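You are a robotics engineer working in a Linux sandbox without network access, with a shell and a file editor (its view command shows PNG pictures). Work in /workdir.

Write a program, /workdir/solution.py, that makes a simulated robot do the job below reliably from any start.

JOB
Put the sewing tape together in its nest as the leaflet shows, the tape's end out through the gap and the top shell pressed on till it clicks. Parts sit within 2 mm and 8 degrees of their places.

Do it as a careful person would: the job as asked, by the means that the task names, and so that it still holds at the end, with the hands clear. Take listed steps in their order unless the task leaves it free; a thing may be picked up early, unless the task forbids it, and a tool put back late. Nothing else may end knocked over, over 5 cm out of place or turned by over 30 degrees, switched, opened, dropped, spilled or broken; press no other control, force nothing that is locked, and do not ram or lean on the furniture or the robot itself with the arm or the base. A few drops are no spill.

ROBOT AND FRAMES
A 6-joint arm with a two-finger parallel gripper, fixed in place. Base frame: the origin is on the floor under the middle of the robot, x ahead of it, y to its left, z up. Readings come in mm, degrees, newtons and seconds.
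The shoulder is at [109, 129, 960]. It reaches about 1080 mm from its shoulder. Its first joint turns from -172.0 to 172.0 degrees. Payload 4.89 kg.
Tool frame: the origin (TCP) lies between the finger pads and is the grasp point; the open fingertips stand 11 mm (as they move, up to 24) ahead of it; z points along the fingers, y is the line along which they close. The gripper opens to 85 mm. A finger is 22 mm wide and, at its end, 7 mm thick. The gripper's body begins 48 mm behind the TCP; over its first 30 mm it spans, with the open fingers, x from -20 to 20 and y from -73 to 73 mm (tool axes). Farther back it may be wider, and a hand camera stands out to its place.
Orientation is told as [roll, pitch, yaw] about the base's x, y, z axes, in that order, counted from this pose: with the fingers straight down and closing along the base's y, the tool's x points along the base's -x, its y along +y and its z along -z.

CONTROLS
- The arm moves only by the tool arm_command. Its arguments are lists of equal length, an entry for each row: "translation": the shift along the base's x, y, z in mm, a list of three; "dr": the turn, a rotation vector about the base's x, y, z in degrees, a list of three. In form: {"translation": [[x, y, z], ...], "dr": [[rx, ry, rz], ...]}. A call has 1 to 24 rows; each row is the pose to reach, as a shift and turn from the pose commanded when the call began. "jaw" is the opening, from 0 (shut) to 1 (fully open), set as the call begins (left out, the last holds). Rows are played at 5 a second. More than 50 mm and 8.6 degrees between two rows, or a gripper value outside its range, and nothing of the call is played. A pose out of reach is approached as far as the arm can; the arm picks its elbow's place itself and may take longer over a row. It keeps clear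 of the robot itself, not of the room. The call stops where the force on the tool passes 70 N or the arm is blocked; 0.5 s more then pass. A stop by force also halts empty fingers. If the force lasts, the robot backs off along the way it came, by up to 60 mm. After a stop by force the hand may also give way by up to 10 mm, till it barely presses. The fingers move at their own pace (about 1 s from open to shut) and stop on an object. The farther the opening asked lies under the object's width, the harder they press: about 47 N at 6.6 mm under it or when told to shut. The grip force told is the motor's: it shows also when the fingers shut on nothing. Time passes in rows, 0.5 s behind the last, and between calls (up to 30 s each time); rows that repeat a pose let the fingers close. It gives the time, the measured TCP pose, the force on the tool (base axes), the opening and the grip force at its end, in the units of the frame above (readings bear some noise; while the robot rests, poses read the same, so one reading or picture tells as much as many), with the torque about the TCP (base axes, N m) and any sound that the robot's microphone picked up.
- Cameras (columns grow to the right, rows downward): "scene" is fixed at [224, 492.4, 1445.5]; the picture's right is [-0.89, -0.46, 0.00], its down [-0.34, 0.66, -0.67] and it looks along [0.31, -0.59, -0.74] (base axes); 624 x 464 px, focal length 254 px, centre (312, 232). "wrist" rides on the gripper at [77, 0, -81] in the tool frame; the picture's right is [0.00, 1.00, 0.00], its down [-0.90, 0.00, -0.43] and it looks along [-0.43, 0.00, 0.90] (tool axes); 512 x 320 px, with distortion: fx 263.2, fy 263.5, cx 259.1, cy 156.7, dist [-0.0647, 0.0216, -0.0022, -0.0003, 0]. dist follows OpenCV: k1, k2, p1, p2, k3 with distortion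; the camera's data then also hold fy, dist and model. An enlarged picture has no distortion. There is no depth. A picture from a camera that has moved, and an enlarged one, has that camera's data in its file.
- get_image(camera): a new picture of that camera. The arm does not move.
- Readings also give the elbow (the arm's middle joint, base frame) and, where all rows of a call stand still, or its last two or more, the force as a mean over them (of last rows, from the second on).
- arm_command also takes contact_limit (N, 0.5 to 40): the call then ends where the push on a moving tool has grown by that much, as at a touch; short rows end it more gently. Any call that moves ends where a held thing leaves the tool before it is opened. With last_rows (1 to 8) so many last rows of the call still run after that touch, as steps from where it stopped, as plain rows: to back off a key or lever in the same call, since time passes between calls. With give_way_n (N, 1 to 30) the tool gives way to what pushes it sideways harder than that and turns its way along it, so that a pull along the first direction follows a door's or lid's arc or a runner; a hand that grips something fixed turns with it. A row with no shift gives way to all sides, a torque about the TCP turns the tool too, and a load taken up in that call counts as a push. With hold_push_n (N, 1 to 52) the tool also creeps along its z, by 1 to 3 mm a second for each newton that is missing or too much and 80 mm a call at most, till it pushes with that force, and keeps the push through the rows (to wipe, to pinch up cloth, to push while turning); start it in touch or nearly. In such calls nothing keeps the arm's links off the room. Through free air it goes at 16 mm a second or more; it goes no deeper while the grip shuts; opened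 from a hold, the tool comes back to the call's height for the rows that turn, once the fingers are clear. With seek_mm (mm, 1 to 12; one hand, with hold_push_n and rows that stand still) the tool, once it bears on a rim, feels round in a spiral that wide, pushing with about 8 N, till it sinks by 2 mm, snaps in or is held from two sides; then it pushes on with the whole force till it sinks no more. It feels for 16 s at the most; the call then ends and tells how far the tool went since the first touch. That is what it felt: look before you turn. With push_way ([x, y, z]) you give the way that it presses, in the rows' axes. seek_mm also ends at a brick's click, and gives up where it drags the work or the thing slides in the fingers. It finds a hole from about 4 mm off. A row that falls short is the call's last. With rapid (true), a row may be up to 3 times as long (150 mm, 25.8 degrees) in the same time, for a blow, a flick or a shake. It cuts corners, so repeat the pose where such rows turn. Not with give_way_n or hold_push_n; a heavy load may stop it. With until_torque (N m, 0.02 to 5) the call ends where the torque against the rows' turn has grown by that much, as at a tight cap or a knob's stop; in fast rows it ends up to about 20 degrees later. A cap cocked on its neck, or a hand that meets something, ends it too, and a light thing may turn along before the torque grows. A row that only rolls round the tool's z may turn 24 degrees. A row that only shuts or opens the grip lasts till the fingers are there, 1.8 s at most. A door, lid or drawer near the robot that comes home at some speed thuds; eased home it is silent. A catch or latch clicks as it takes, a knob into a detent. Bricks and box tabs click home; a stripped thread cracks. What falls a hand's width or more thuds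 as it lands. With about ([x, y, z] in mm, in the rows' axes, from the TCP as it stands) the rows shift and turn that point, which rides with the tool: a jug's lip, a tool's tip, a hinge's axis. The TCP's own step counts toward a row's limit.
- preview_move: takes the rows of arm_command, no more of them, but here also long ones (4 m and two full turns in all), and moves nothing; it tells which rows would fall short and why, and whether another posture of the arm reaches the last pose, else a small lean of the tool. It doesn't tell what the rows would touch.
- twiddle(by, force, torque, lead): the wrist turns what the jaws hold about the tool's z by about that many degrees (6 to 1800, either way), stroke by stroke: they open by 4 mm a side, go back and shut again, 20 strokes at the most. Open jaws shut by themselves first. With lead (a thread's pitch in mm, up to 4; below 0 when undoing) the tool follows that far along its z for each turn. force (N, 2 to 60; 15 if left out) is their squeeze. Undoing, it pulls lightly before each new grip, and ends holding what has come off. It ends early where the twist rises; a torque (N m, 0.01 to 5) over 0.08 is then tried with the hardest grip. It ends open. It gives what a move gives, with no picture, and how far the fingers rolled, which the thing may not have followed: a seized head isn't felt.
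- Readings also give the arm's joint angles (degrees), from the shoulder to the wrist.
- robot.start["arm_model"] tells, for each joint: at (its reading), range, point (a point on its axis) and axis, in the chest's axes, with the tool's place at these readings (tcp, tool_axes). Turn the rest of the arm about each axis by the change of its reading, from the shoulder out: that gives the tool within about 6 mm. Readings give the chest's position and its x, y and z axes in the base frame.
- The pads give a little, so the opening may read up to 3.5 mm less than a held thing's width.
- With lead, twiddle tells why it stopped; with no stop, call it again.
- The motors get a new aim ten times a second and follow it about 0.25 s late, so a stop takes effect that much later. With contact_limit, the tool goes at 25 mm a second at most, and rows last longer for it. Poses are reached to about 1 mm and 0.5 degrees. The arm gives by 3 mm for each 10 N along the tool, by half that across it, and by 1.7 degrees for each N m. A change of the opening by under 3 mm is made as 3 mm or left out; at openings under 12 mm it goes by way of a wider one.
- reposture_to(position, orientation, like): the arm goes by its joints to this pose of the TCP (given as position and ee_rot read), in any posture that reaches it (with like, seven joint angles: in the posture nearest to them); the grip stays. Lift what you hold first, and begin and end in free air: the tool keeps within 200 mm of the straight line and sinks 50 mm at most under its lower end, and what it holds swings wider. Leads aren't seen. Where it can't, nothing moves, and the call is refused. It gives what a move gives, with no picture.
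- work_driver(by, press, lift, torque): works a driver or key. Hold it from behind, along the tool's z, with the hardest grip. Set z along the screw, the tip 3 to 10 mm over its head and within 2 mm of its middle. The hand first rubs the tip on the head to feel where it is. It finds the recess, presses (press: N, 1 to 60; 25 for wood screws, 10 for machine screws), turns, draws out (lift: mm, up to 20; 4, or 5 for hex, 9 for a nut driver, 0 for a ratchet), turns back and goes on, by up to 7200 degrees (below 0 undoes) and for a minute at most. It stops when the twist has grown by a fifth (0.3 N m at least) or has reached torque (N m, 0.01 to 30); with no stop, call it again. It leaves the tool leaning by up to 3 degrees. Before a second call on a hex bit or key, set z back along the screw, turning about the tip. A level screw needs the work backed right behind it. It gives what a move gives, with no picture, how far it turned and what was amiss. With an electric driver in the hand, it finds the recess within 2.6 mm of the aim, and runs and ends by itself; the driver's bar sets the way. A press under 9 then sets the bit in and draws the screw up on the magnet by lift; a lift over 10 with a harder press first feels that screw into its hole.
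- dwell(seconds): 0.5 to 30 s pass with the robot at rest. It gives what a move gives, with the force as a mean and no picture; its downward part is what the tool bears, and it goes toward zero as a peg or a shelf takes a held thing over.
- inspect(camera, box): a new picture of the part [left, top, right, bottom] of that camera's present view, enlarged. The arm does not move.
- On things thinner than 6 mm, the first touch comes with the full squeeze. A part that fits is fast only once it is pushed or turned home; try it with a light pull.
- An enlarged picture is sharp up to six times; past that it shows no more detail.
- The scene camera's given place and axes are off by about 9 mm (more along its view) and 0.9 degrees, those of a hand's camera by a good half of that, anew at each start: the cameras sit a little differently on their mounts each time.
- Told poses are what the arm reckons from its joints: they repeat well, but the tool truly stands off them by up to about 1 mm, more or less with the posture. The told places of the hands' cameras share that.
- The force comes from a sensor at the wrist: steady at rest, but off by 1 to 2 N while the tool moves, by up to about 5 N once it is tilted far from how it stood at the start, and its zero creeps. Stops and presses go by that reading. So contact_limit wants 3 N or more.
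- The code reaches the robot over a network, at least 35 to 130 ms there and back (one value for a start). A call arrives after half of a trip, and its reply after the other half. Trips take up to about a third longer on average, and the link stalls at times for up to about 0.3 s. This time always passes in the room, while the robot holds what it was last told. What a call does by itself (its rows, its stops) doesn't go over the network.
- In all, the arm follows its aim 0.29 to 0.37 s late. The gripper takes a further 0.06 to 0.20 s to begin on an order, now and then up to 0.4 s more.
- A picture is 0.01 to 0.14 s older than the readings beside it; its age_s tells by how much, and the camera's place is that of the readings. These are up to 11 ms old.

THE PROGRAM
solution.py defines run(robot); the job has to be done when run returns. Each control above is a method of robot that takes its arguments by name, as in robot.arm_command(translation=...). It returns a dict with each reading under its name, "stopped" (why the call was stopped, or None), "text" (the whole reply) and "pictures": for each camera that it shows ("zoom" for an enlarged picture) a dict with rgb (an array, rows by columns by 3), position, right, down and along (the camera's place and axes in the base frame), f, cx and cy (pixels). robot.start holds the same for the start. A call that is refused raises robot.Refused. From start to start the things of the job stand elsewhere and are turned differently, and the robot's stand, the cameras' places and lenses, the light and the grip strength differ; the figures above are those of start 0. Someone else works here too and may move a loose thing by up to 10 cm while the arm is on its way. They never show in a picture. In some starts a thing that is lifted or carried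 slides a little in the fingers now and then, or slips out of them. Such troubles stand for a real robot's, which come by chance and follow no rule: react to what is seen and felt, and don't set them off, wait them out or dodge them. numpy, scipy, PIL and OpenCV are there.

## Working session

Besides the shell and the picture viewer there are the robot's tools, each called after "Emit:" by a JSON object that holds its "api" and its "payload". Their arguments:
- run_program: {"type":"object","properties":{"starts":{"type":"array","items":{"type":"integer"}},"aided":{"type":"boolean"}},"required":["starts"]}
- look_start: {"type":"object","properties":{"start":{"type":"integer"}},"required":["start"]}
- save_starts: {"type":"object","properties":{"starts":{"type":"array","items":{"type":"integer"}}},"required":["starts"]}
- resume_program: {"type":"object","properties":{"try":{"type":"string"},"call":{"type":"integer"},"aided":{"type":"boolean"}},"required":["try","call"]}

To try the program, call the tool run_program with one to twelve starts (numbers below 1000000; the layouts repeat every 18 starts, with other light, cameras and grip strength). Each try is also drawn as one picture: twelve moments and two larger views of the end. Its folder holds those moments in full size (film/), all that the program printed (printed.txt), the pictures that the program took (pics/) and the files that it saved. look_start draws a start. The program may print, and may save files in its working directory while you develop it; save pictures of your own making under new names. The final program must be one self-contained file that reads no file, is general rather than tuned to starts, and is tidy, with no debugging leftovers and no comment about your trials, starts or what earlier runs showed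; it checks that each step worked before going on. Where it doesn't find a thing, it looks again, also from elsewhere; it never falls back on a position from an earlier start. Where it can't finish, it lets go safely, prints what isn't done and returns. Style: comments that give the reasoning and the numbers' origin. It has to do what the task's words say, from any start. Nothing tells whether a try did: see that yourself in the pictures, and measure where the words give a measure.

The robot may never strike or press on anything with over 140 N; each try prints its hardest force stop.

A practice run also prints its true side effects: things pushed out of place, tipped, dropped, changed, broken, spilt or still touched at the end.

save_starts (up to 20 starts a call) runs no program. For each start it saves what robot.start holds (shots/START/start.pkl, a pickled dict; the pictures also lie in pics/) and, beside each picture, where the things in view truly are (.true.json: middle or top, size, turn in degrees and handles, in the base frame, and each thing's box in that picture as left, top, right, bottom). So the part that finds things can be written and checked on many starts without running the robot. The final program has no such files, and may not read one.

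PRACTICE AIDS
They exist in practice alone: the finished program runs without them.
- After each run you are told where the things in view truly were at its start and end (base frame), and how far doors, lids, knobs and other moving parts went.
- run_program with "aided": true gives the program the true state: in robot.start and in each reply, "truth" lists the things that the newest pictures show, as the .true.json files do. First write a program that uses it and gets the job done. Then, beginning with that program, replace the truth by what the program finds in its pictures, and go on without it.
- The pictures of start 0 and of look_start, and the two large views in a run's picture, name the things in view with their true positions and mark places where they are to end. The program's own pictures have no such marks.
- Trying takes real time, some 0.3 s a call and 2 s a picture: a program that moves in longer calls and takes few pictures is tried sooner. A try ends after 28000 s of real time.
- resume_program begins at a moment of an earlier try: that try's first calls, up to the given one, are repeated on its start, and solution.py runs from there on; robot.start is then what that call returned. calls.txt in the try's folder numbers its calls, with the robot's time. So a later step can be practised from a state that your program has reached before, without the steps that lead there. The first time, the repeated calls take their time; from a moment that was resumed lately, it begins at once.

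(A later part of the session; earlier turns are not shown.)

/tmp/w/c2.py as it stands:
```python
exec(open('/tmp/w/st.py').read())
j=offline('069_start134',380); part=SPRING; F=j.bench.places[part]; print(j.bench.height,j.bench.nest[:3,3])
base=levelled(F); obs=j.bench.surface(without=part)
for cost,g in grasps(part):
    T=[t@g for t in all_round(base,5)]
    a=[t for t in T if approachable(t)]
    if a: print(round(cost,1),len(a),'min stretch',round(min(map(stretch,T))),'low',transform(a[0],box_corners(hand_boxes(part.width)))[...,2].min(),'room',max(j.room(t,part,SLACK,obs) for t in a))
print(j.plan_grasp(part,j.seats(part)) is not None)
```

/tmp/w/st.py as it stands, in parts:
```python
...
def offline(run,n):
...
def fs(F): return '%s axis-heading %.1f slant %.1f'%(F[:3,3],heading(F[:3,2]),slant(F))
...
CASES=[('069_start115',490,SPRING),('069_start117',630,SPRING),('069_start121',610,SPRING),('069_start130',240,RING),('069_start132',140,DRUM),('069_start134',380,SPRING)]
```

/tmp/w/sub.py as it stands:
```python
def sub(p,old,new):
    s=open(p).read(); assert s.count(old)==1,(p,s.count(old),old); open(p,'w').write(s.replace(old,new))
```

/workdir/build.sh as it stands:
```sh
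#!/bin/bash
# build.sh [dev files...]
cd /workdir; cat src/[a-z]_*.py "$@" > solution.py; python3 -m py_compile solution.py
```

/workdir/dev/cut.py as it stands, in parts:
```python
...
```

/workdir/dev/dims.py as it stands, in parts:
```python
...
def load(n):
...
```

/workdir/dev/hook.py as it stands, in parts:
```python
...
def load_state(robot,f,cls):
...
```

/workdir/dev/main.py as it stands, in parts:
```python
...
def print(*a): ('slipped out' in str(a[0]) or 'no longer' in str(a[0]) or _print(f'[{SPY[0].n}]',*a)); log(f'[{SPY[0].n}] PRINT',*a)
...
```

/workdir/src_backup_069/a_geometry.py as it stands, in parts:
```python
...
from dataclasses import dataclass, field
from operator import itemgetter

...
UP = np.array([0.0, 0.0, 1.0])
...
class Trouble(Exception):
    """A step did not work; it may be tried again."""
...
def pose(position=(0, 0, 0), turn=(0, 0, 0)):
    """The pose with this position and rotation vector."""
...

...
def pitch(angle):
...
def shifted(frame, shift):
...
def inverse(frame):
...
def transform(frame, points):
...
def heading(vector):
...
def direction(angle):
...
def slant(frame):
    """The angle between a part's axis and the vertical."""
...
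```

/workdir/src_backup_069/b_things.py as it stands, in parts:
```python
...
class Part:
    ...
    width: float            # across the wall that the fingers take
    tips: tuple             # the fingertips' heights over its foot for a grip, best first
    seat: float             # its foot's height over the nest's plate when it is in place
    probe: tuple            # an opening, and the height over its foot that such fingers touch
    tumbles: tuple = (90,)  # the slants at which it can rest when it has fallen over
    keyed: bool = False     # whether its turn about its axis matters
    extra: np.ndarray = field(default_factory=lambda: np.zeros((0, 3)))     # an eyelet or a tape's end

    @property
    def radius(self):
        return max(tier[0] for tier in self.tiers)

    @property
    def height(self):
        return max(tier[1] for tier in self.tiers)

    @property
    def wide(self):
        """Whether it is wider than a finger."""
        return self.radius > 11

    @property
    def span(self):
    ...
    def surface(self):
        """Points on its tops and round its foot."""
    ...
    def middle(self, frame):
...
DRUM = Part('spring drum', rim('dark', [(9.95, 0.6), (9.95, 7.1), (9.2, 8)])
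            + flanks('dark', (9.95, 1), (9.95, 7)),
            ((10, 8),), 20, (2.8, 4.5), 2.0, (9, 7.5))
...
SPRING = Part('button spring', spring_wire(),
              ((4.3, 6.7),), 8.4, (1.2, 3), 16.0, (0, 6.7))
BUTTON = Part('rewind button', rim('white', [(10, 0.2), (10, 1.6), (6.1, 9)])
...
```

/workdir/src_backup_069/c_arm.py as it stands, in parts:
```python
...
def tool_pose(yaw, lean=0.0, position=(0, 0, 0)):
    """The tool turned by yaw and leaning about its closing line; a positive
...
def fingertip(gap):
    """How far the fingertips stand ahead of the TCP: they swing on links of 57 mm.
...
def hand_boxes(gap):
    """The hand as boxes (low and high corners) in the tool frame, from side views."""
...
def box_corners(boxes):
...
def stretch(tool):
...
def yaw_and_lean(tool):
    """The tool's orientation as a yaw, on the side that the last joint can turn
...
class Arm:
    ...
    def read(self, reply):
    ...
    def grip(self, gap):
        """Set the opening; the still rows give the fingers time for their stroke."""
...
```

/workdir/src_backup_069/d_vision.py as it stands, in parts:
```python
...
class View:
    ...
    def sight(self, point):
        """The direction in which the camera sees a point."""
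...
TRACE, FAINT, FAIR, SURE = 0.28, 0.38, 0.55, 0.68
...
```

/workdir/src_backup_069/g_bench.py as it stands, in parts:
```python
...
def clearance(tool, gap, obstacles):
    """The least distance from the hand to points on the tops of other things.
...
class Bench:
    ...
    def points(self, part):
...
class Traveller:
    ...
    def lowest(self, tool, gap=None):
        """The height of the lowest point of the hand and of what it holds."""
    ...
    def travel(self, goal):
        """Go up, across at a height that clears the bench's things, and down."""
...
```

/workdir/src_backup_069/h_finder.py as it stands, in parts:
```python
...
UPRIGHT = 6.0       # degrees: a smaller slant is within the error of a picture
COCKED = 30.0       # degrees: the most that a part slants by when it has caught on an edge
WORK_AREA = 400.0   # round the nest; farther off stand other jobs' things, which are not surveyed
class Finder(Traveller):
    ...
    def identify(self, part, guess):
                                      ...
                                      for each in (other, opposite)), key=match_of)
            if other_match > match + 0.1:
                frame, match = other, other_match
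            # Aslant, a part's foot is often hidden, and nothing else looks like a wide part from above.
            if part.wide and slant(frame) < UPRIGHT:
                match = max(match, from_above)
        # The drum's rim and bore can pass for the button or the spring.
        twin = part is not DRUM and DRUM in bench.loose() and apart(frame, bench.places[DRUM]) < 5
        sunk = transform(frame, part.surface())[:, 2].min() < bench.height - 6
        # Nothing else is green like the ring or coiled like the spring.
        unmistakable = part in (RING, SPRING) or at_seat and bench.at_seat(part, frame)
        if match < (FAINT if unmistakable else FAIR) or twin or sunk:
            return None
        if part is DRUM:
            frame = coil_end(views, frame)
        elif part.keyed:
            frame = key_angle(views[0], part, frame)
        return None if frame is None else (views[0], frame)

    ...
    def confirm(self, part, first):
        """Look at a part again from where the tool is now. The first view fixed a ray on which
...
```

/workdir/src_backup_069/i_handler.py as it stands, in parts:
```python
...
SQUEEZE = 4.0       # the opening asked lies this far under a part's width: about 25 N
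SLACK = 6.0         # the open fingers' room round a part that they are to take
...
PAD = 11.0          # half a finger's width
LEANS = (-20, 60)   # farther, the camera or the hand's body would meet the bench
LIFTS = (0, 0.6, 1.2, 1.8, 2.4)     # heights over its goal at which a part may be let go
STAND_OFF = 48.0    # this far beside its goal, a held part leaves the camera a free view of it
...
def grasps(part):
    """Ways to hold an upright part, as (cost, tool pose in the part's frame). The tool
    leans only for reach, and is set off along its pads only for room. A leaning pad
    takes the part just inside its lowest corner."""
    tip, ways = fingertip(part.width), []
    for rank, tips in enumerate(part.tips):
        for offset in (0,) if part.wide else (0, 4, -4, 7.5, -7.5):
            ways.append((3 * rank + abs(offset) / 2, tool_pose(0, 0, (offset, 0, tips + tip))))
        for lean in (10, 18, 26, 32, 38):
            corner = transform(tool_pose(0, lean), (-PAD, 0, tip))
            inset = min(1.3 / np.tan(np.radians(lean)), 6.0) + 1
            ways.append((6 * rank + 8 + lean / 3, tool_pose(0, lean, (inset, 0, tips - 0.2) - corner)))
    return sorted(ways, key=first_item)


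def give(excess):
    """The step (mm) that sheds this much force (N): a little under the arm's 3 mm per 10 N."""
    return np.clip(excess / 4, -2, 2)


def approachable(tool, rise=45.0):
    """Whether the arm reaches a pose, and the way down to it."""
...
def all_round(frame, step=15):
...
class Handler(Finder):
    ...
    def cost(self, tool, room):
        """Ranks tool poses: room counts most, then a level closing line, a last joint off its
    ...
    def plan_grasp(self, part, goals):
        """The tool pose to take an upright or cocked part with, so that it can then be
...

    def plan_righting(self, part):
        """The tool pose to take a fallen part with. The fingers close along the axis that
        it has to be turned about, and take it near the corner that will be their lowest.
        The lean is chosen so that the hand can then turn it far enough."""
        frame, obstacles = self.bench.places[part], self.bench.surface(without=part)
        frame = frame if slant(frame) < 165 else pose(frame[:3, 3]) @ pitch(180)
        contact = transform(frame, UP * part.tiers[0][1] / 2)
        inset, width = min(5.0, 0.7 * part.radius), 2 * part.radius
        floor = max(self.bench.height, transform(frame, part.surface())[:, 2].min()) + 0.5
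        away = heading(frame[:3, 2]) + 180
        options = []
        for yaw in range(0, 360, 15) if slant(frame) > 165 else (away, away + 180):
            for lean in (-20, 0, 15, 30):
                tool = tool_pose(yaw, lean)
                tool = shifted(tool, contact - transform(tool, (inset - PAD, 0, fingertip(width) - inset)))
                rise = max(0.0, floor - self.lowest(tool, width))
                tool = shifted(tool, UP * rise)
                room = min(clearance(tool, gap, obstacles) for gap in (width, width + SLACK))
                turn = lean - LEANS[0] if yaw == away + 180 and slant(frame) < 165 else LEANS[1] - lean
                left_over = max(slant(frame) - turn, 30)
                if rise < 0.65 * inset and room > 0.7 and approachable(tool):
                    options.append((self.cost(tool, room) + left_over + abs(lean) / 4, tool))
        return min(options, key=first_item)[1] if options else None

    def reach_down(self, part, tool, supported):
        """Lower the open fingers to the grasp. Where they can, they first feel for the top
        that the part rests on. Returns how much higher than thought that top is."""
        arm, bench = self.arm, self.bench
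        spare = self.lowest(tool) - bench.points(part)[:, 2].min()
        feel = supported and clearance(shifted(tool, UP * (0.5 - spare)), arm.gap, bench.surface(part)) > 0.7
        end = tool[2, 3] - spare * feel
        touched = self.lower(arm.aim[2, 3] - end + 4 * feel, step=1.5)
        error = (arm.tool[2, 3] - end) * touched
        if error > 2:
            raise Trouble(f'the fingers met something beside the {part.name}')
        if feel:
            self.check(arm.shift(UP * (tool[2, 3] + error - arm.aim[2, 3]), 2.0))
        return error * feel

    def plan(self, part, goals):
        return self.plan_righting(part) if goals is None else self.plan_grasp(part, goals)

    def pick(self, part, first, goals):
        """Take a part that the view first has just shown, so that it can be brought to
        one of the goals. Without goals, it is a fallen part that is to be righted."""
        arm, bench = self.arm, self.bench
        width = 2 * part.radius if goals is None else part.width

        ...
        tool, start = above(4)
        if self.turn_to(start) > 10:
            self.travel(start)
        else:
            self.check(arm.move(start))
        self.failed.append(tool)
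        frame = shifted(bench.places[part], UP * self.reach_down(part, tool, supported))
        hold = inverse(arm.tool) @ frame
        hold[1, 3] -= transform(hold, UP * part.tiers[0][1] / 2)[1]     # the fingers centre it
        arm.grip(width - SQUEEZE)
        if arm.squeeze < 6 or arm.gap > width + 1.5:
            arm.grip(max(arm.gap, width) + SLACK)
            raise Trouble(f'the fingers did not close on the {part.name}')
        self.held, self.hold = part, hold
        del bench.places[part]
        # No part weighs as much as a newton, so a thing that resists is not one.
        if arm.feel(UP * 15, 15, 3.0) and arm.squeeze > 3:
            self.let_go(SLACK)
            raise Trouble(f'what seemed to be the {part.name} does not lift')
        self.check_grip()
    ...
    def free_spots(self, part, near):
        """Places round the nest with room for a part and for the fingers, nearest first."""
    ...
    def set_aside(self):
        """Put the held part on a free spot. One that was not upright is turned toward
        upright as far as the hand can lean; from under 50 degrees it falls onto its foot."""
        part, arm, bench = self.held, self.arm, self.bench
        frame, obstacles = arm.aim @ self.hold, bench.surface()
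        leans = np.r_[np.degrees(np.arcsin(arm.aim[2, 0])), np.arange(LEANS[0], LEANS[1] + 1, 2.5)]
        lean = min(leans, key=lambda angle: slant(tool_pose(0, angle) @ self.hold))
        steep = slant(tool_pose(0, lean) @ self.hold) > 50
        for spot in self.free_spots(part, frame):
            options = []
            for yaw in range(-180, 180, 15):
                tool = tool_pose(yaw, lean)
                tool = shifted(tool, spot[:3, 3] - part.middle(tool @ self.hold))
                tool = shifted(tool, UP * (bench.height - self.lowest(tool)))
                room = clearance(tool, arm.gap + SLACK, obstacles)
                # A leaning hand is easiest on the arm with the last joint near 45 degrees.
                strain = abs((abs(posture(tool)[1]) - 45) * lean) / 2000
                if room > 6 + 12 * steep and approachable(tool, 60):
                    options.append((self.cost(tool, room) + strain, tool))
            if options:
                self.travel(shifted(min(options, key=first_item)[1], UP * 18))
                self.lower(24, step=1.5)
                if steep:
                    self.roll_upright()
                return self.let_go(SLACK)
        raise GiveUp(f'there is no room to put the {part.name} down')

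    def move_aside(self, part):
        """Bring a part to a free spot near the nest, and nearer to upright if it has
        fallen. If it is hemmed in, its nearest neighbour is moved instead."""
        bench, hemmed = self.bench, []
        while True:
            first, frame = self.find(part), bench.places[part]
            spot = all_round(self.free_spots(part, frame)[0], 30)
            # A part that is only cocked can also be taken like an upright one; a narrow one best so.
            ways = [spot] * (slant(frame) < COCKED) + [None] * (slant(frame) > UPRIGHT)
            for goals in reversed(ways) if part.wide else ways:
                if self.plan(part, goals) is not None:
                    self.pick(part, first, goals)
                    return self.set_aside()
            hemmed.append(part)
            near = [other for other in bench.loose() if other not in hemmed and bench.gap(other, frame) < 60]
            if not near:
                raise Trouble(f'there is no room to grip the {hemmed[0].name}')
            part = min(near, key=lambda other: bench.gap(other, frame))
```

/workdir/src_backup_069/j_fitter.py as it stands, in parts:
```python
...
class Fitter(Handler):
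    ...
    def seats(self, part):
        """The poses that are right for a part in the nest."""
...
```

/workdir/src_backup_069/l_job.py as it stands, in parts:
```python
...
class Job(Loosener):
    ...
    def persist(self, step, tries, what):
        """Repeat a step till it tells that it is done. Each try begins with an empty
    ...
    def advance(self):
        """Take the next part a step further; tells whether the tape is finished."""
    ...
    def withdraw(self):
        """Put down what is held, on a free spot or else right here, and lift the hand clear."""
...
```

```bash
cd /workdir && grep -E "button spring.*true" runs/069_start134/log.txt | sed -E 's/^(\[[0-9]+\]).*true/\1/' | awk '{k=$2 $3 $4; if(k!=p) print; p=k}' | head; cat >> /tmp/w/c2.py <<'EOF'
for lean in (26,32,38,44,50,56,60):
    T=[tool_pose(y,lean,F[:3,3]+UP*20-direction(y)*0) for y in range(-180,180,5)]
    tip=fingertip(8.4); corner = transform(tool_pose(0, lean), (-PAD, 0, tip)); g=tool_pose(0, lean, (2.5, 0, 1) - corner)
    T=[t@g for t in all_round(base,5)]
    print(lean,round(min(map(stretch,T))),round(min(stretch(shifted(t,UP*45)) for t in T)),sum(map(approachable,T)),round(transform(T[0],box_corners(hand_boxes(8.4)))[...,2].min(),1))
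EOF
python3 /tmp/w/c2.py; python3 dev/cut.py 069_start134 1150 1190 '^ +[0-9]|pick|confirm' | cut -c1-170 | tail -22
```

```text
[83]', [978.0, 288.0, 733.0], [730.0, 737.0], -144.0, 0)
[235]', [1076.0, 279.0, 733.0], [730.0, 737.0], -150.0, 0)
[1180]', [920.0, 282.0, 733.0], [730.0, 737.0], -81.0, 0)
[1194]', [877.0, 238.0, 733.0], [730.0, 737.0], -70.0, 0)
[1206]', [858.0, 215.0, 774.0], [771.0, 778.0], -71.0, 0)
729.8781988784633 [810.43 220.27 741.88]
False
26 845 845 0 731.0
32 826 825 0 731.0
38 810 807 0 731.0
44 798 793 4 731.0
50 789 783 5 731.0
56 785 777 0 731.0
60 784 775 0 731.0
[1152] #648 rec72 button spring [1077.27  279.11  728.72] yaw 119.6 slant 11.5 match 0.90 T[1076.0, 279.0, 733.0], [730.0, 737.0], -150.0, 0)
[1158] #649 rec1 button spring [1076.32  279.33  728.48] yaw -60.0 slant 1.3 match 0.47 T[1076.0, 279.0, 733.0], [730.0, 737.0], -150.0, 0)
[1158] #650 rec1 button spring [1077.2   279.08  728.95] yaw 0.4 slant 11.3 match 0.58 T[1076.0, 279.0, 733.0], [730.0, 737.0], -150.0, 0)
[1158] #651 rec1 button spring [1077.25  279.07  728.57] yaw 60.3 slant 10.9 match 0.63 T[1076.0, 279.0, 733.0], [730.0, 737.0], -150.0, 0)
[1158] > move_aside button spring
[1158] > find button spring
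[1161] #652 rec1 button spring [1076.65  279.5   728.78] yaw 180.0 slant 0.1 match 0.56 T[1076.0, 279.0, 733.0], [730.0, 737.0], -150.0, 0)
[1161] #653 rec1 button spring [1076.83  279.58  727.79] yaw -179.7 slant 0.1 match 0.61 T[1076.0, 279.0, 733.0], [730.0, 737.0], -150.0, 0)
[1161] #654 rec72 button spring [1077.29  279.71  729.59] yaw -149.8 slant 9.8 match 0.87 T[1076.0, 279.0, 733.0], [730.0, 737.0], -150.0, 0)
[1165] #655 rec1 button spring [1076.28  280.14  729.44] yaw 60.3 slant 0.4 match 0.42 T[1076.0, 279.0, 733.0], [730.0, 737.0], -150.0, 0)
[1165] #656 rec1 button spring [1077.28  279.7   729.68] yaw 30.2 slant 9.3 match 0.86 T[1076.0, 279.0, 733.0], [730.0, 737.0], -150.0, 0)
[1165] #657 rec1 button spring [1077.38  279.75  729.18] yaw 149.9 slant 9.8 match 0.74 T[1076.0, 279.0, 733.0], [730.0, 737.0], -150.0, 0)
[1170] > reach_down button spring
[1171] < reach_down -0.0
[1173] > set_aside
[1177] > find button spring
[1180] #660 rec1 button spring [920.62 282.3  731.11] yaw 0.0 slant 0.1 match 1.00 T[920.0, 282.0, 733.0], [730.0, 737.0], -81.0, 0)
[1180] #661 rec1 button spring [920.61 282.3  730.94] yaw -20.0 slant 0.1 match 1.00 T[920.0, 282.0, 733.0], [730.0, 737.0], -81.0, 0)
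[1185] > reach_down button spring
[1187] < reach_down 0.12
[1189] > insert button spring
[1190] DROP button spring [877.31 237.85 771.8 ]
```

```bash
cd /workdir && cat > /tmp/w/e1.py <<'EOF'
exec(open('/tmp/w/sub.py').read())
B='src/b_things.py'; H='src/i_handler.py'; F='src/h_finder.py'
sub(B,"8.4, (1.2, 3), 16.0","8.4, (1.2, 3, 4.7), 16.0")
sub(B,'''    @property
    def wide(self):''','''    @property
    def waist(self):
        """The height of the middle of its widest wall."""
        return self.tiers[0][1] / 2

    @property
    def wide(self):''')
sub(H,"LEANS = (-20, 60)   # farther, the camera or the hand's body would meet the bench\n",
      "SQUARE = 0.3        # the sine of the most that a wall may be askew to the pads and still hold\n"
      "LEANS = np.arange(-20, 61, 2.5)     # farther, the camera or the hand's body would meet the bench\n")
sub(H,'''    leans only for reach, and is set off along its pads only for room. A leaning pad
    takes the part just inside its lowest corner."""''','''    leans only for reach, and is set off along its pads only for room. A leaning pad
    is centred on the part 3 mm above its lowest corner."""''')
sub(H,"for lean in (10, 18, 26, 32, 38):","for lean in (10, 18, 26, 32, 38, 44, 50):")
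sub(H,"inset = min(1.3 / np.tan(np.radians(lean)), 6.0) + 1","inset = min(3 / np.tan(np.radians(2 * lean)), 6.0) + 1")
sub(H,'''def give(excess):''','''def girths(part, hold):
    """How wide a fallen part is between the fingers, before and after they have squared it up."""
    skew = min(abs(hold[1, 2]), 1.0)
    before = 2 * (part.radius * np.sqrt(1 - skew ** 2) + (part.height - part.waist) * skew)
    return before, 2 * part.radius if skew < SQUARE else part.height


def give(excess):''')
s=open(H).read(); a=s.index('    def plan_righting'); b=s.index('    def reach_down')
s=s[:a]+'''    def plan_righting(self, part):
        """The tool pose to take a fallen part with. The fingers close along the axis that it
        has to be turned about, take it near the corner that will be their lowest, and lean so
        that the hand can then turn it far enough. For want of room, a shallow grip will do, or
        any grip that brings a narrow part into the open: askew or by its ends."""
        frame = self.bench.places[part]
        frame = frame if slant(frame) < 165 else pose(frame[:3, 3]) @ pitch(180)
        obstacles = np.vstack([self.bench.surface(without=part), transform(frame, part.extra)])
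        contact = transform(frame, UP * part.waist)
        floor = max(self.bench.height, transform(frame, part.surface())[:, 2].min()) + 0.5
        yaws, insets = heading(frame[:3, 2]) + np.arange(0, 360, 15), (min(5.0, 0.7 * part.radius), 2.0)
        options = []
        for yaw, lean, inset in product(yaws, (-20, 0, 15, 30, 45), insets):
            tool = tool_pose(yaw, lean)
            hold = inverse(tool) @ frame
            (loose, tight), skew = girths(part, hold), abs(hold[1, 2])
            tool = shifted(tool, contact - transform(tool, (inset - PAD, 0, fingertip(tight) - inset)))
            rise = max(0.0, floor - self.lowest(tool, tight))
            tool = shifted(tool, UP * rise)
            if rise > 0.65 * inset or part.wide and skew > SQUARE or not approachable(tool):
                continue
            room = min(clearance(tool, gap, obstacles) for gap in (tight, loose + SLACK))
            if room > 0.7:
                left_over = max(min(slant(tool_pose(0, angle) @ hold) for angle in LEANS), 30)
                makeshift = 15 * (inset < insets[0]) + 100 * min(skew, 1.1 - skew) + 60 * (skew > SQUARE)
                options.append((self.cost(tool, room) + left_over + abs(lean) / 4 + makeshift, tool))
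        return min(options, key=first_item)[1] if options else None

'''+s[b:]
open(H,'w').write(s)
sub(H,'''        arm, bench = self.arm, self.bench
        width = 2 * part.radius if goals is None else part.width

        def above(height):
            tool = self.plan(part, goals)
            if tool is None:
                raise Trouble(f'there is no room to grip the {part.name}')
            top = bench.points(part)[:, 2].max()
            return tool, shifted(tool, UP * (top + height - self.lowest(tool)))

        arm.grip(width + SLACK)
        self.travel(above(22)[1])
        supported = self.confirm(part, first)
        tool, start = above(4)
''','''        arm, bench = self.arm, self.bench

        def widths(tool):
            return girths(part, inverse(tool) @ bench.places[part]) if goals is None else (part.width,) * 2

        def prepare(height):
            """Plan the grasp and open the fingers for it. Returns it and a pose above the part."""
            tool = self.plan(part, goals)
            if tool is None:
                raise Trouble(f'there is no room to grip the {part.name}')
            opening, top = widths(tool)[0] + SLACK, bench.points(part)[:, 2].max()
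            if abs(arm.gap - opening) > 1.5:
                arm.grip(opening)
            return tool, shifted(tool, UP * (top + height - self.lowest(tool)))

        self.travel(prepare(22)[1])
        supported = self.confirm(part, first)
        tool, start = prepare(4)
        loose, tight = widths(tool)
''')
sub(H,'''        hold[1, 3] -= transform(hold, UP * part.tiers[0][1] / 2)[1]     # the fingers centre it
        arm.grip(width - SQUEEZE)
        if arm.squeeze < 6 or arm.gap > width + 1.5:
            arm.grip(max(arm.gap, width) + SLACK)''','''        hold[1, 3] -= transform(hold, UP * part.waist)[1]       # the fingers centre it
        arm.grip(tight - SQUEEZE)
        if arm.squeeze < 6 or arm.gap > loose + 1.5:
            arm.grip(max(arm.gap, loose) + SLACK)''')
sub(H,'''        leans = np.r_[np.degrees(np.arcsin(arm.aim[2, 0])), np.arange(LEANS[0], LEANS[1] + 1, 2.5)]
        lean = min(leans, key=lambda angle: slant(tool_pose(0, angle) @ self.hold))
        steep = slant(tool_pose(0, lean) @ self.hold) > 50
''','''        now = np.degrees(np.arcsin(arm.aim[2, 0]))
        # No lean helps a part that is held askew or by its ends.
        square = abs(self.hold[1, 2]) < SQUARE
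        lean = min([now, *LEANS] if square else [now], key=lambda angle: slant(tool_pose(0, angle) @ self.hold))
        steep = square and slant(tool_pose(0, lean) @ self.hold) > 50
''')
sub('src/a_geometry.py',"from operator import itemgetter","from itertools import product\nfrom operator import itemgetter")
sub(F,"COCKED = 30.0 ","COCKED = 40.0 ")
sub(F,'''        sunk = transform(frame, part.surface())[:, 2].min() < bench.height - 6
''','''        sunk = max(bench.height - transform(frame, part.surface())[:, 2].min(), 0.0)
''')
sub(F,'''        if match < (FAINT if unmistakable else FAIR) or twin or sunk:
            return None
        if part is DRUM:''','''        if match < (FAINT if unmistakable else FAIR) or twin or sunk > 6:
            return None
        # The distance is what a picture tells least well, and nothing lies deeper than the bench.
        ray = views[0].sight(frame[:3, 3])
        frame = shifted(frame, ray * sunk / ray[2])
        if part is SPRING and UPRIGHT < slant(frame) < 15:      # its sloping coils feign that much
            frame = pose(part.middle(frame) - UP * part.waist)
        elif part is DRUM:''')
EOF
python3 /tmp/w/e1.py && cat > /tmp/w/c1.py <<'EOF'
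exec(open('/tmp/w/st.py').read())
import time
def d(j,part,t):
    if t is None: return None
    F=j.bench.places[part]; h=inverse(t)@F
    return 'yaw/lean',yaw_and_lean(t),'waist in tool',transform(h,UP*part.waist),'skew %.2f'%abs(h[1,2]),'girths',np.array(girths(part,h)),'room %.1f'%clearance(t,girths(part,h)[0]+SLACK,j.bench.surface(part))
for run,n,part in CASES:
    j=offline(run,n); F=j.bench.places[part]
    print(run,j.n,part.name,fs(F))
    t0=time.time()
    if slant(F)<UPRIGHT: print('   seat',d(j,part,j.plan_grasp(part,j.seats(part))))
    if slant(F)<COCKED: print('   grasp',d(j,part,j.plan_grasp(part,all_round(j.free_spots(part,F)[0],30))))
    if slant(F)>UPRIGHT: print('   right',d(j,part,j.plan_righting(part)))
    print('   %.1fs'%(time.time()-t0))
EOF
python3 /tmp/w/c1.py
```

```text
069_start115 497 button spring [776.74 286.04 734.61] axis-heading 153.0 slant 90.7
   right ('yaw/lean', array([-41.96,   0.  ,   0.  ,   0.  ]), 'waist in tool', array([-7.99, -0.  , 21.41]), 'skew 0.26', 'girths', array([10.04,  8.6 ]), 'room 1.0')
   1.9s
069_start117 632 button spring [729.39 229.72 742.46] axis-heading -174.9 slant 0.1
   seat ('yaw/lean', array([-20.,   0.,   0.,   0.]), 'waist in tool', array([-7.49, -0.  , 25.77]), 'skew 0.00', 'girths', array([8.61, 8.6 ]), 'room 1.8')
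   grasp ('yaw/lean', array([-20.,   0.,   0.,   0.]), 'waist in tool', array([-7.49, -0.  , 25.77]), 'skew 0.00', 'girths', array([8.61, 8.6 ]), 'room 1.8')
   12.4s
069_start121 622 button spring [629.87 260.29 742.38] axis-heading -21.5 slant 0.0
   seat ('yaw/lean', array([20.,  0.,  0., -0.]), 'waist in tool', array([-7.5 , -0.  , 25.77]), 'skew 0.00', 'girths', array([8.6, 8.6]), 'room 3.2')
   grasp ('yaw/lean', array([20.,  0.,  0., -0.]), 'waist in tool', array([-7.5 , -0.  , 25.77]), 'skew 0.00', 'girths', array([8.6, 8.6]), 'room 3.2')
   13.2s
069_start130 248 brake ring [984.83 209.75 737.07] axis-heading -158.3 slant 31.3
   grasp ('yaw/lean', array([  4.13,   9.44, -29.85,   0.  ]), 'waist in tool', array([ 0. , -0. , 23.1]), 'skew 0.00', 'girths', array([35.4, 35.4]), 'room 3.8')
   right ('yaw/lean', array([ 21.67,  -0.  , -20.  ,  -0.  ]), 'waist in tool', array([-9. ,  0. , 21.1]), 'skew 0.00', 'girths', array([35.4, 35.4]), 'room 4.3')
   1.1s
069_start132 141 spring drum [751.3  279.46 752.2 ] axis-heading -46.6 slant 85.9
   right ('yaw/lean', array([133.41,   0.  ,   0.  ,   0.  ]), 'waist in tool', array([-9.  , -0.  , 22.25]), 'skew 0.00', 'girths', array([20., 20.]), 'room 9.5')
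   0.5s
069_start134 380 button spring [1076.24  279.25  730.03] axis-heading -156.0 slant 1.0
   seat ('yaw/lean', array([-145.01,    0.  ,   44.  ,   -0.  ]), 'waist in tool', array([-8.62, -0.01, 23.45]), 'skew 0.00', 'girths', array([8.62, 8.6 ]), 'room 30.1')
   grasp ('yaw/lean', array([-145.01,    0.  ,   44.  ,   -0.  ]), 'waist in tool', array([-8.62, -0.01, 23.45]), 'skew 0.00', 'girths', array([8.62, 8.6 ]), 'room 30.1')
   0.9s
```

```bash
cd /workdir && cat > /tmp/w/e2.py <<'EOF'
exec(open('/tmp/w/sub.py').read())
H='src/i_handler.py'
sub(H,'''                left_over = max(min(slant(tool_pose(0, angle) @ hold) for angle in LEANS), 30)
                makeshift = 15 * (inset < insets[0]) + 100 * min(skew, 1.1 - skew) + 60 * (skew > SQUARE)
                options.append((self.cost(tool, room) + left_over + abs(lean) / 4 + makeshift, tool))
''','''                left_over = max(slant(tool_pose(0, righting_lean(hold, lean)) @ hold), 30)
                makeshift = 7 * (inset < insets[0]) + 40 * min(skew, 1 - skew)
                options.append((self.cost(tool, room) + left_over / 2 + abs(lean) / 8 + makeshift, tool))
''')
sub(H,'''def give(excess):''','''def is_square(hold):
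    """Whether a part is held by its wall, not askew or by its ends."""
    return abs(hold[1, 2]) < SQUARE


def righting_lean(hold, lean):
    """The lean that brings a part, taken at this lean, nearest to upright."""
    return min([lean, *LEANS], key=lambda angle: slant(tool_pose(0, angle) @ hold)) if is_square(hold) else lean


def give(excess):''')
sub(H,'''        now = np.degrees(np.arcsin(arm.aim[2, 0]))
        # No lean helps a part that is held askew or by its ends.
        square = abs(self.hold[1, 2]) < SQUARE
        lean = min([now, *LEANS] if square else [now], key=lambda angle: slant(tool_pose(0, angle) @ self.hold))
        steep = square and slant(tool_pose(0, lean) @ self.hold) > 50
''','''        lean = righting_lean(self.hold, np.degrees(np.arcsin(arm.aim[2, 0])))
        steep = is_square(self.hold) and slant(tool_pose(0, lean) @ self.hold) > 50
''')
sub(H,"part.wide and skew > SQUARE or","part.wide and not is_square(hold) or")
sub(H,"if skew < SQUARE else part.height","if is_square(hold) else part.height")
sub(H,'''    """The lean that brings a part, taken at this lean, nearest to upright."""
    return min([lean, *LEANS], key=lambda angle: slant(tool_pose(0, angle) @ hold)) if is_square(hold) else lean
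''','''    """The lean that brings a part, taken at this lean, nearest to upright."""
    leans = [lean, *LEANS] if is_square(hold) else [lean]
    return min(leans, key=lambda angle: slant(tool_pose(0, angle) @ hold))
''')
sub(H,'''            # A part that is only cocked can also be taken like an upright one; a narrow one best so.
            ways = [spot] * (slant(frame) < COCKED) + [None] * (slant(frame) > UPRIGHT)
            for goals in reversed(ways) if part.wide else ways:''','''            # A part that is only cocked can also be taken like an upright one; a narrow one best so.
            # After a failed grip, the other way comes first.
            ways = [spot] * (slant(frame) < COCKED) + [None] * (slant(frame) > UPRIGHT)
            for goals in reversed(ways) if (part.wide + len(self.failed)) % 2 else ways:''')
EOF
python3 /tmp/w/e2.py && python3 /tmp/w/c1.py | grep -E "069|right"; for r in 115:445 117:612 121:594 130:222 132:129 134:236; do python3 - <<EOF
import glob,re
r,n="$r".split(':'); s=sorted(int(re.findall(r'state_(\d+)',f)[0]) for f in glob.glob(f'/workdir/runs/069_start{r}/state_*.pkl')); print(r,[x for x in s if abs(x-int(n))<45])
EOF
done
cat > dev/t_resume.py <<'EOF'


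# ======== development: resume from the logged state that matches the start ========
import glob
def run(robot):
    best=None
    for f in open('/workdir/dev/resume_list.txt').read().split():
        d=pickle.load(open('/workdir/runs/'+f,'rb')); e=np.linalg.norm(d['aim'][:3,3]-robot.start['position'])
        if best is None or e<best[0]: best=(e,f)
    job=load_state(robot,'/workdir/runs/'+best[1],Job); print('from',best)
    n0=len(job.bench.seated); job.rounds=0
    try:
        job.persist(lambda: job.advance() or len(job.bench.seated)>n0,10,'x'); print('done')
    except GiveUp as e: print('GIVEUP',e)
    job.withdraw()
EOF
```

```text
069_start115 497 button spring [776.74 286.04 734.61] axis-heading 153.0 slant 90.7
   right ('yaw/lean', array([-41.96,   0.  ,   0.  ,   0.  ]), 'waist in tool', array([-7.99, -0.  , 21.41]), 'skew 0.26', 'girths', array([10.04,  8.6 ]), 'room 1.0')
069_start117 632 button spring [729.39 229.72 742.46] axis-heading -174.9 slant 0.1
069_start121 622 button spring [629.87 260.29 742.38] axis-heading -21.5 slant 0.0
069_start130 248 brake ring [984.83 209.75 737.07] axis-heading -158.3 slant 31.3
   right ('yaw/lean', array([ 21.67,  -0.  , -20.  ,  -0.  ]), 'waist in tool', array([-9. ,  0. , 21.1]), 'skew 0.00', 'girths', array([35.4, 35.4]), 'room 4.3')
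069_start132 141 spring drum [751.3  279.46 752.2 ] axis-heading -46.6 slant 85.9
   right ('yaw/lean', array([133.41,   0.  ,   0.  ,   0.  ]), 'waist in tool', array([-9.  , -0.  , 22.25]), 'skew 0.00', 'girths', array([20., 20.]), 'room 9.5')
069_start134 380 button spring [1076.24  279.25  730.03] axis-heading -156.0 slant 1.0
115 [401, 421, 428, 442]
117 [568, 589, 596, 610, 632, 639, 651]
121 [550, 571, 578, 592, 599, 609, 622]
130 [196, 203, 220, 234, 248]
132 [85, 106, 113, 127, 141, 155]
134 [194, 201, 221, 228, 235, 276]
```

```bash
cd /workdir && cat > dev/resume_list.txt <<'EOF'
069_start115/state_442.pkl
069_start117/state_610.pkl
069_start121/state_592.pkl
069_start130/state_220.pkl
069_start132/state_127.pkl
069_start134/state_235.pkl
EOF
./build.sh dev/hook.py dev/main.py dev/t_resume.py
```

```text
(no output)
```

Emit:
{"api": "resume_program", "payload": {"try": "069_start132", "call": 127, "aided": true}}

```text
start 132: the program ran to its end; ended at 792 s after 469 calls; force stops 0; side effects: none; picture: runs/070_start132/film.png
truly, at the start (base frame, mm): lower tape shell middle [573.0, 120.0, 740.0], turned 97.0 degrees; spring drum middle [593.0, 322.0, 734.0], turned 99.0 degrees; tape spool middle [574.0, 256.0, 737.0], turned 116.0 degrees; brake ring middle [974.0, 332.0, 751.0], turned -12.0 degrees; rewind button middle [869.0, 172.0, 735.0], turned 26.0 degrees; top tape shell middle [762.0, 183.0, 738.0], turned -102.0 degrees; door lever middle [239.0, 772.0, 1021.0], turned to -0.0 degrees (shut 0.0, open 40.0); door middle [-50.0, 772.0, 999.0], turned to 0.0 degrees (shut 0.0, open 100.0)
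truly, at the end (base frame, mm): lower tape shell middle [760.0, 274.0, 752.0], turned 0.0 degrees; spring drum middle [754.0, 277.0, 754.0], turned -137.0 degrees; tape spool middle [574.0, 256.0, 737.0], turned 116.0 degrees; brake ring middle [974.0, 332.0, 751.0], turned -12.0 degrees; button spring middle [675.0, 255.0, 733.0], turned 166.0 degrees; rewind button middle [869.0, 172.0, 735.0], turned 26.0 degrees; top tape shell middle [762.0, 183.0, 738.0], turned -102.0 degrees; small parts board middle [944.0, 310.0, 741.0], turned -12.0 degrees; sewing tape leaflet middle [730.0, 535.0, 863.0], turned -10.0 degrees
truly, parts that move: door lever turns from 0 (shut) to 40 (open) degrees: -0 at the start, -0 to -0 on the way, -0 at the end; door turns from 0 (shut) to 100 (open) degrees: 0 at the start, 0 to 0 on the way, 0 at the end
[127] from (np.float64(0.3935965850461882), '069_start132/state_127.pkl')
[595] GIVEUP the spring drum is nowhere to be seen
```

Emit:
{"api": "resume_program", "payload": {"try": "069_start130", "call": 220, "aided": true}}

```text
start 130: the program ran to its end; ended at 523 s after 55 calls; force stops 0; side effects: none; picture: runs/071_start130/film.png
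truly, at the start (base frame, mm): lower tape shell middle [862.0, 87.0, 740.0], turned 132.0 degrees; spring drum middle [635.0, 157.0, 734.0], turned 165.0 degrees; tape spool middle [622.0, 271.0, 737.0], turned 116.0 degrees; rewind button middle [735.0, 49.0, 735.0], turned 177.0 degrees; top tape shell middle [726.0, 315.0, 738.0], turned -68.0 degrees
truly, at the end (base frame, mm): lower tape shell middle [860.0, 223.0, 752.0], turned 0.0 degrees; spring drum middle [860.0, 219.0, 748.0], turned -73.0 degrees; tape spool middle [860.0, 212.0, 751.0], turned -4.0 degrees; brake ring middle [860.0, 220.0, 757.0], turned 80.0 degrees; button spring middle [933.0, 309.0, 733.0], turned -47.0 degrees; top tape shell middle [726.0, 315.0, 738.0], turned -68.0 degrees; small parts board middle [1054.0, 197.0, 741.0], turned 21.0 degrees; sewing tape leaflet middle [841.0, 502.0, 863.0], turned -10.0 degrees; press ram middle [1277.0, 277.0, 797.0], turned 0.0 degrees
[220] from (np.float64(0.2722272260367785), '069_start130/state_220.pkl')
[274] done
```

Emit:
{"api": "resume_program", "payload": {"try": "069_start134", "call": 235, "aided": true}}

```text
start 134: the program ran to its end; ended at 1088 s after 433 calls; force stops 0; side effects: none; picture: runs/072_start134/film.png
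truly, at the start (base frame, mm): lower tape shell middle [773.0, 77.0, 740.0], turned -114.0 degrees; spring drum middle [770.0, 307.0, 734.0], turned 178.0 degrees; tape spool middle [581.0, 176.0, 737.0], turned -68.0 degrees; brake ring middle [972.0, 191.0, 751.0], turned 0.0 degrees; rewind button middle [851.0, 122.0, 735.0], turned 138.0 degrees; top tape shell middle [710.0, 267.0, 738.0], turned -6.0 degrees
truly, at the end (base frame, mm): lower tape shell middle [810.0, 224.0, 752.0], turned 1.0 degrees; tape spool middle [811.0, 213.0, 751.0], turned 2.0 degrees; brake ring middle [809.0, 219.0, 759.0], turned 7.0 degrees; button spring middle [811.0, 220.0, 762.0], turned 170.0 degrees; rewind button middle [851.0, 122.0, 735.0], turned 138.0 degrees; top tape shell middle [710.0, 267.0, 738.0], turned -6.0 degrees; sewing tape leaflet middle [817.0, 493.0, 863.0], turned 11.0 degrees; small parts board middle [947.0, 163.0, 741.0], turned 0.0 degrees
truly, parts that move: door lever turns from 0 (shut) to 40 (open) degrees: -0 at the start, -0 to -0 on the way, -0 at the end
[235] from (np.float64(0.26172728830704745), '069_start134/state_235.pkl')
[667] GIVEUP the button spring is nowhere to be seen
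```

```bash
cd /workdir; grep -v -E "^ +[0-9]+ t=" runs/070_start132/log.txt | cut -c1-190 | head -24; echo; grep -v -E "^ +[0-9]+ t=" runs/072_start134/log.txt | cut -c1-170 | head -60
```

```text
[127] PRINT from (np.float64(0.3935965850461882), '069_start132/state_127.pkl')
   state 127
[127] > find spring drum
[130] #33 rec1 spring drum [753.64 282.65 737.92] yaw 0.0 slant 0.0 match 0.35 ('| true', [754.0, 277.0, 754.0], [740.0, 767.0], -137.0, 90)
[130] #34 rec1 spring drum [742.93 282.56 728.26] yaw 0.0 slant 0.0 match 0.07 ('| true', [754.0, 277.0, 754.0], [740.0, 767.0], -137.0, 90)
[130] #35 rec72 spring drum [747.24 290.99 747.81] yaw -48.0 slant 92.7 match 0.43 ('| true', [754.0, 277.0, 754.0], [740.0, 767.0], -137.0, 90)
[134] #36 rec1 spring drum [752.33 281.64 744.37] yaw 0.0 slant 0.5 match 0.33 ('| true', [754.0, 277.0, 754.0], [740.0, 767.0], -137.0, 90)
[134] #37 rec1 spring drum [748.07 292.09 742.58] yaw -22.4 slant 92.8 match 0.32 ('| true', [754.0, 277.0, 754.0], [740.0, 767.0], -137.0, 90)
[134] #38 rec1 spring drum [743.49 299.39 746.94] yaw 91.6 slant 101.1 match 0.29 ('| true', [754.0, 277.0, 754.0], [740.0, 767.0], -137.0, 90)
[134] > survey
[159] #39 rec1 spring drum [588.02 276.01 721.48] yaw 0.0 slant 0.0 match 0.22 ('| true', [754.0, 277.0, 754.0], [740.0, 767.0], -137.0, 90)
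[159] #40 rec1 spring drum [593.91 269.32 734.28] yaw -0.0 slant 0.0 match 0.09 ('| true', [754.0, 277.0, 754.0], [740.0, 767.0], -137.0, 90)
[159] #41 rec72 spring drum [585.57 276.14 734.3 ] yaw -145.4 slant 88.0 match 0.30 ('| true', [754.0, 277.0, 754.0], [740.0, 767.0], -137.0, 90)
[162] #42 rec1 spring drum [804.98 317.66 751.61] yaw 0.0 slant 0.0 match 0.26 ('| true', [754.0, 277.0, 754.0], [740.0, 767.0], -137.0, 90)
[162] #43 rec1 spring drum [798.83 329.9  738.28] yaw 0.0 slant 0.0 match 0.12 ('| true', [754.0, 277.0, 754.0], [740.0, 767.0], -137.0, 90)
[162] #44 rec72 spring drum [803.41 327.76 733.35] yaw -113.9 slant 84.0 match 0.54 ('| true', [754.0, 277.0, 754.0], [740.0, 767.0], -137.0, 90)
[166] #45 rec1 spring drum [805.04 318.53 758.59] yaw 0.0 slant 0.4 match 0.09 ('| true', [754.0, 277.0, 754.0], [740.0, 767.0], -137.0, 90)
[166] #46 rec1 spring drum [803.19 327.33 725.4 ] yaw -179.3 slant 90.0 match 0.26 ('| true', [754.0, 277.0, 754.0], [740.0, 767.0], -137.0, 90)
[166] #47 rec1 spring drum [803.49 319.62 730.9 ] yaw -48.6 slant 92.6 match 0.15 ('| true', [754.0, 277.0, 754.0], [740.0, 767.0], -137.0, 90)
[169] #48 rec1 spring drum [765.48 210.86 730.48] yaw 0.0 slant 0.0 match 0.25 ('| true', [754.0, 277.0, 754.0], [740.0, 767.0], -137.0, 90)
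[169] #49 rec1 spring drum [766.71 218.84 734.29] yaw 0.0 slant 0.0 match 0.12 ('| true', [754.0, 277.0, 754.0], [740.0, 767.0], -137.0, 90)
[169] #50 rec72 spring drum [761.91 217.22 738.2 ] yaw -73.5 slant 85.8 match 0.44 ('| true', [754.0, 277.0, 754.0], [740.0, 767.0], -137.0, 90)
[173] #51 rec1 spring drum [765.77 210.58 733.83] yaw -0.0 slant 0.4 match 0.15 ('| true', [754.0, 277.0, 754.0], [740.0, 767.0], -137.0, 90)
[173] #52 rec1 spring drum [761.88 216.86 736.88] yaw -32.0 slant 87.7 match 0.17 ('| true', [754.0, 277.0, 754.0], [740.0, 767.0], -137.0, 90)

[235] PRINT from (np.float64(0.26172728830704745), '069_start134/state_235.pkl')
   state 235
[235] > find button spring
[238] #71 rec1 button spring [992.57 274.5  737.75] yaw 0.0 slant 0.0 match 0.00 ('| true', [1076.0, 279.0, 733.0], [730.0, 737.0], -150.0, 0)
[238] #72 rec1 button spring [979.73 286.45 731.23] yaw 60.0 slant 0.0 match 0.00 ('| true', [1076.0, 279.0, 733.0], [730.0, 737.0], -150.0, 0)
[238] #73 rec72 button spring [962.18 292.73 758.6 ] yaw -98.0 slant 89.8 match 0.00 ('| true', [1076.0, 279.0, 733.0], [730.0, 737.0], -150.0, 0)
[238] > survey
[262] #74 rec1 button spring [1076.3   278.99  731.53] yaw -180.0 slant 0.1 match 0.51 ('| true', [1076.0, 279.0, 733.0], [730.0, 737.0], -150.0, 0)
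[262] #75 rec1 button spring [1075.74  279.04  735.06] yaw 60.0 slant 0.2 match 0.48 ('| true', [1076.0, 279.0, 733.0], [730.0, 737.0], -150.0, 0)
[262] #76 rec72 button spring [1077.32  278.81  728.43] yaw -15.2 slant 10.5 match 0.94 ('| true', [1076.0, 279.0, 733.0], [730.0, 737.0], -150.0, 0)
[267] #77 rec1 button spring [1076.22  279.03  730.08] yaw -0.0 slant 1.1 match 0.59 ('| true', [1076.0, 279.0, 733.0], [730.0, 737.0], -150.0, 0)
[267] #78 rec1 button spring [1076.94  278.94  730.82] yaw -15.5 slant 11.6 match 0.41 ('| true', [1076.0, 279.0, 733.0], [730.0, 737.0], -150.0, 0)
[267] #79 rec1 button spring [1076.93  278.94  730.8 ] yaw -15.3 slant 11.3 match 0.41 ('| true', [1076.0, 279.0, 733.0], [730.0, 737.0], -150.0, 0)
[267] > pick button spring
[270] > confirm button spring
[272] #80 confirm button spring [1075.96  280.32  733.66] yaw 60.0 slant 0.0 match 0.07 ('| true', [1076.0, 279.0, 733.0], [730.0, 737.0], -150.0, 0)
[272] #81 confirm button spring [1076.08  280.34  733.52] yaw 60.0 slant 2.4 match 1.00 ('| true', [1076.0, 279.0, 733.0], [730.0, 737.0], -150.0, 0)
[273] > reach_down button spring
[274] < reach_down -0.0
[276] > insert button spring
[279] > see_hold
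[281] #82 see_hold button spring [764.8  238.21 770.98] yaw -0.6 slant 0.1 match 0.08 ('| true', [765.0, 238.0, 771.0], [767.0, 774.0], 150.0, 0)
[281] #83 see_hold button spring [764.8  238.18 771.24] yaw -0.6 slant 1.0 match 0.04 ('| true', [765.0, 238.0, 771.0], [767.0, 774.0], 150.0, 0)
[281] > see_stack
[283] #84 see_stack lower shell [810.37 220.75 741.88] yaw -90.7 slant 0.0 match 0.68 ('| true', [810.0, 224.0, 752.0], [742.0, 763.0], 0.0, 0)
[283] #85 see_stack brake ring [809.89 220.38 754.63] yaw -90.7 slant 0.8 match 0.63 ('| true', [809.0, 220.0, 757.0], [755.0, 759.0], 0.0, 0)
[284] > sink
[286] < sink False
[288] > sink
[290] < sink False
[292] > sink
[294] < sink False
[295] ! insert: the button spring slipped out of the fingers
[295] PRINT the button spring slipped out of the fingers; trying again
   state 295
[295] > find button spring
[298] #86 rec1 button spring [811.82 220.89 741.17] yaw 60.0 slant 0.1 match 0.64 ('| true', [811.0, 220.0, 762.0], [757.0, 767.0], 170.0, 18)
[298] #87 rec1 button spring [811.7  221.05 730.72] yaw -60.0 slant 0.1 match 0.46 ('| true', [811.0, 220.0, 762.0], [757.0, 767.0], 170.0, 18)
[298] #88 rec72 button spring [811.97 220.4  763.76] yaw -62.3 slant 24.7 match 0.20 ('| true', [811.0, 220.0, 762.0], [757.0, 767.0], 170.0, 18)
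[302] #89 rec1 button spring [811.89 219.54 740.4 ] yaw 180.0 slant 0.9 match 0.03 ('| true', [811.0, 220.0, 762.0], [757.0, 767.0], 170.0, 18)
[302] #90 rec1 button spring [812.81 220.25 760.24] yaw -118.2 slant 21.2 match 0.15 ('| true', [811.0, 220.0, 762.0], [757.0, 767.0], 170.0, 18)
[302] #91 rec1 button spring [809.63 220.5  757.17] yaw 118.4 slant 22.0 match 0.25 ('| true', [811.0, 220.0, 762.0], [757.0, 767.0], 170.0, 18)
[302] > survey
[326] #92 rec1 button spring [809.78 277.11 745.03] yaw 0.0 slant 0.0 match 0.01 ('| true', [811.0, 220.0, 762.0], [757.0, 767.0], 170.0, 18)
[326] #93 rec1 button spring [797.9  270.35 735.04] yaw 0.0 slant 0.1 match 0.02 ('| true', [811.0, 220.0, 762.0], [757.0, 767.0], 170.0, 18)
[326] #94 rec72 button spring [781.91 270.96 728.62] yaw -45.0 slant 8.4 match 0.01 ('| true', [811.0, 220.0, 762.0], [757.0, 767.0], 170.0, 18)
[329] #95 rec1 button spring [954.37 223.6  741.26] yaw 0.0 slant 0.0 match 0.02 ('| true', [811.0, 220.0, 762.0], [757.0, 767.0], 170.0, 18)
[329] #96 rec1 button spring [960.92 228.19 733.41] yaw -120.0 slant 0.0 match 0.01 ('| true', [811.0, 220.0, 762.0], [757.0, 767.0], 170.0, 18)
[329] #97 rec72 button spring [944.84 229.36 748.03] yaw 29.6 slant 10.0 match 0.02 ('| true', [811.0, 220.0, 762.0], [757.0, 767.0], 170.0, 18)
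[332] #98 rec1 button spring [842.34 276.31 751.13] yaw -0.0 slant 0.0 match 0.02 ('| true', [811.0, 220.0, 762.0], [757.0, 767.0], 170.0, 18)
[332] #99 rec1 button spring [849.53 276.84 734.18] yaw 120.0 slant 0.0 match 0.01 ('| true', [811.0, 220.0, 762.0], [757.0, 767.0], 170.0, 18)
[332] #100 rec72 button spring [841.67 269.41 728.7 ] yaw -74.8 slant 10.7 match 0.02 ('| true', [811.0, 220.0, 762.0], [757.0, 767.0], 170.0, 18)
[335] #101 rec1 button spring [816.56 275.71 725.63] yaw 60.0 slant 0.0 match 0.03 ('| true', [811.0, 220.0, 762.0], [757.0, 767.0], 170.0, 18)
[335] #102 rec1 button spring [819.57 269.57 735.08] yaw 60.0 slant 0.0 match 0.02 ('| true', [811.0, 220.0, 762.0], [757.0, 767.0], 170.0, 18)
[335] #103 rec72 button spring [800.95 276.26 727.85] yaw -105.0 slant 89.9 match 0.02 ('| true', [811.0, 220.0, 762.0], [757.0, 767.0], 170.0, 18)
[338] #104 rec1 button spring [763.78 256.39 727.92] yaw -60.0 slant 0.1 match 0.03 ('| true', [811.0, 220.0, 762.0], [757.0, 767.0], 170.0, 18)
[338] #105 rec1 button spring [783.19 270.6  736.68] yaw -0.0 slant 0.0 match 0.02 ('| true', [811.0, 220.0, 762.0], [757.0, 767.0], 170.0, 18)
[338] #106 rec72 button spring [766.02 258.54 746.6 ] yaw -150.3 slant 9.6 match 0.11 ('| true', [811.0, 220.0, 762.0], [757.0, 767.0], 170.0, 18)
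[341] #107 rec1 button spring [853.74 257.08 735.87] yaw -120.0 slant 0.1 match 0.03 ('| true', [811.0, 220.0, 762.0], [757.0, 767.0], 170.0, 18)
[341] #108 rec1 button spring [851.66 274.85 735.08] yaw -180.0 slant 0.0 match 0.03 ('| true', [811.0, 220.0, 762.0], [757.0, 767.0], 170.0, 18)
```

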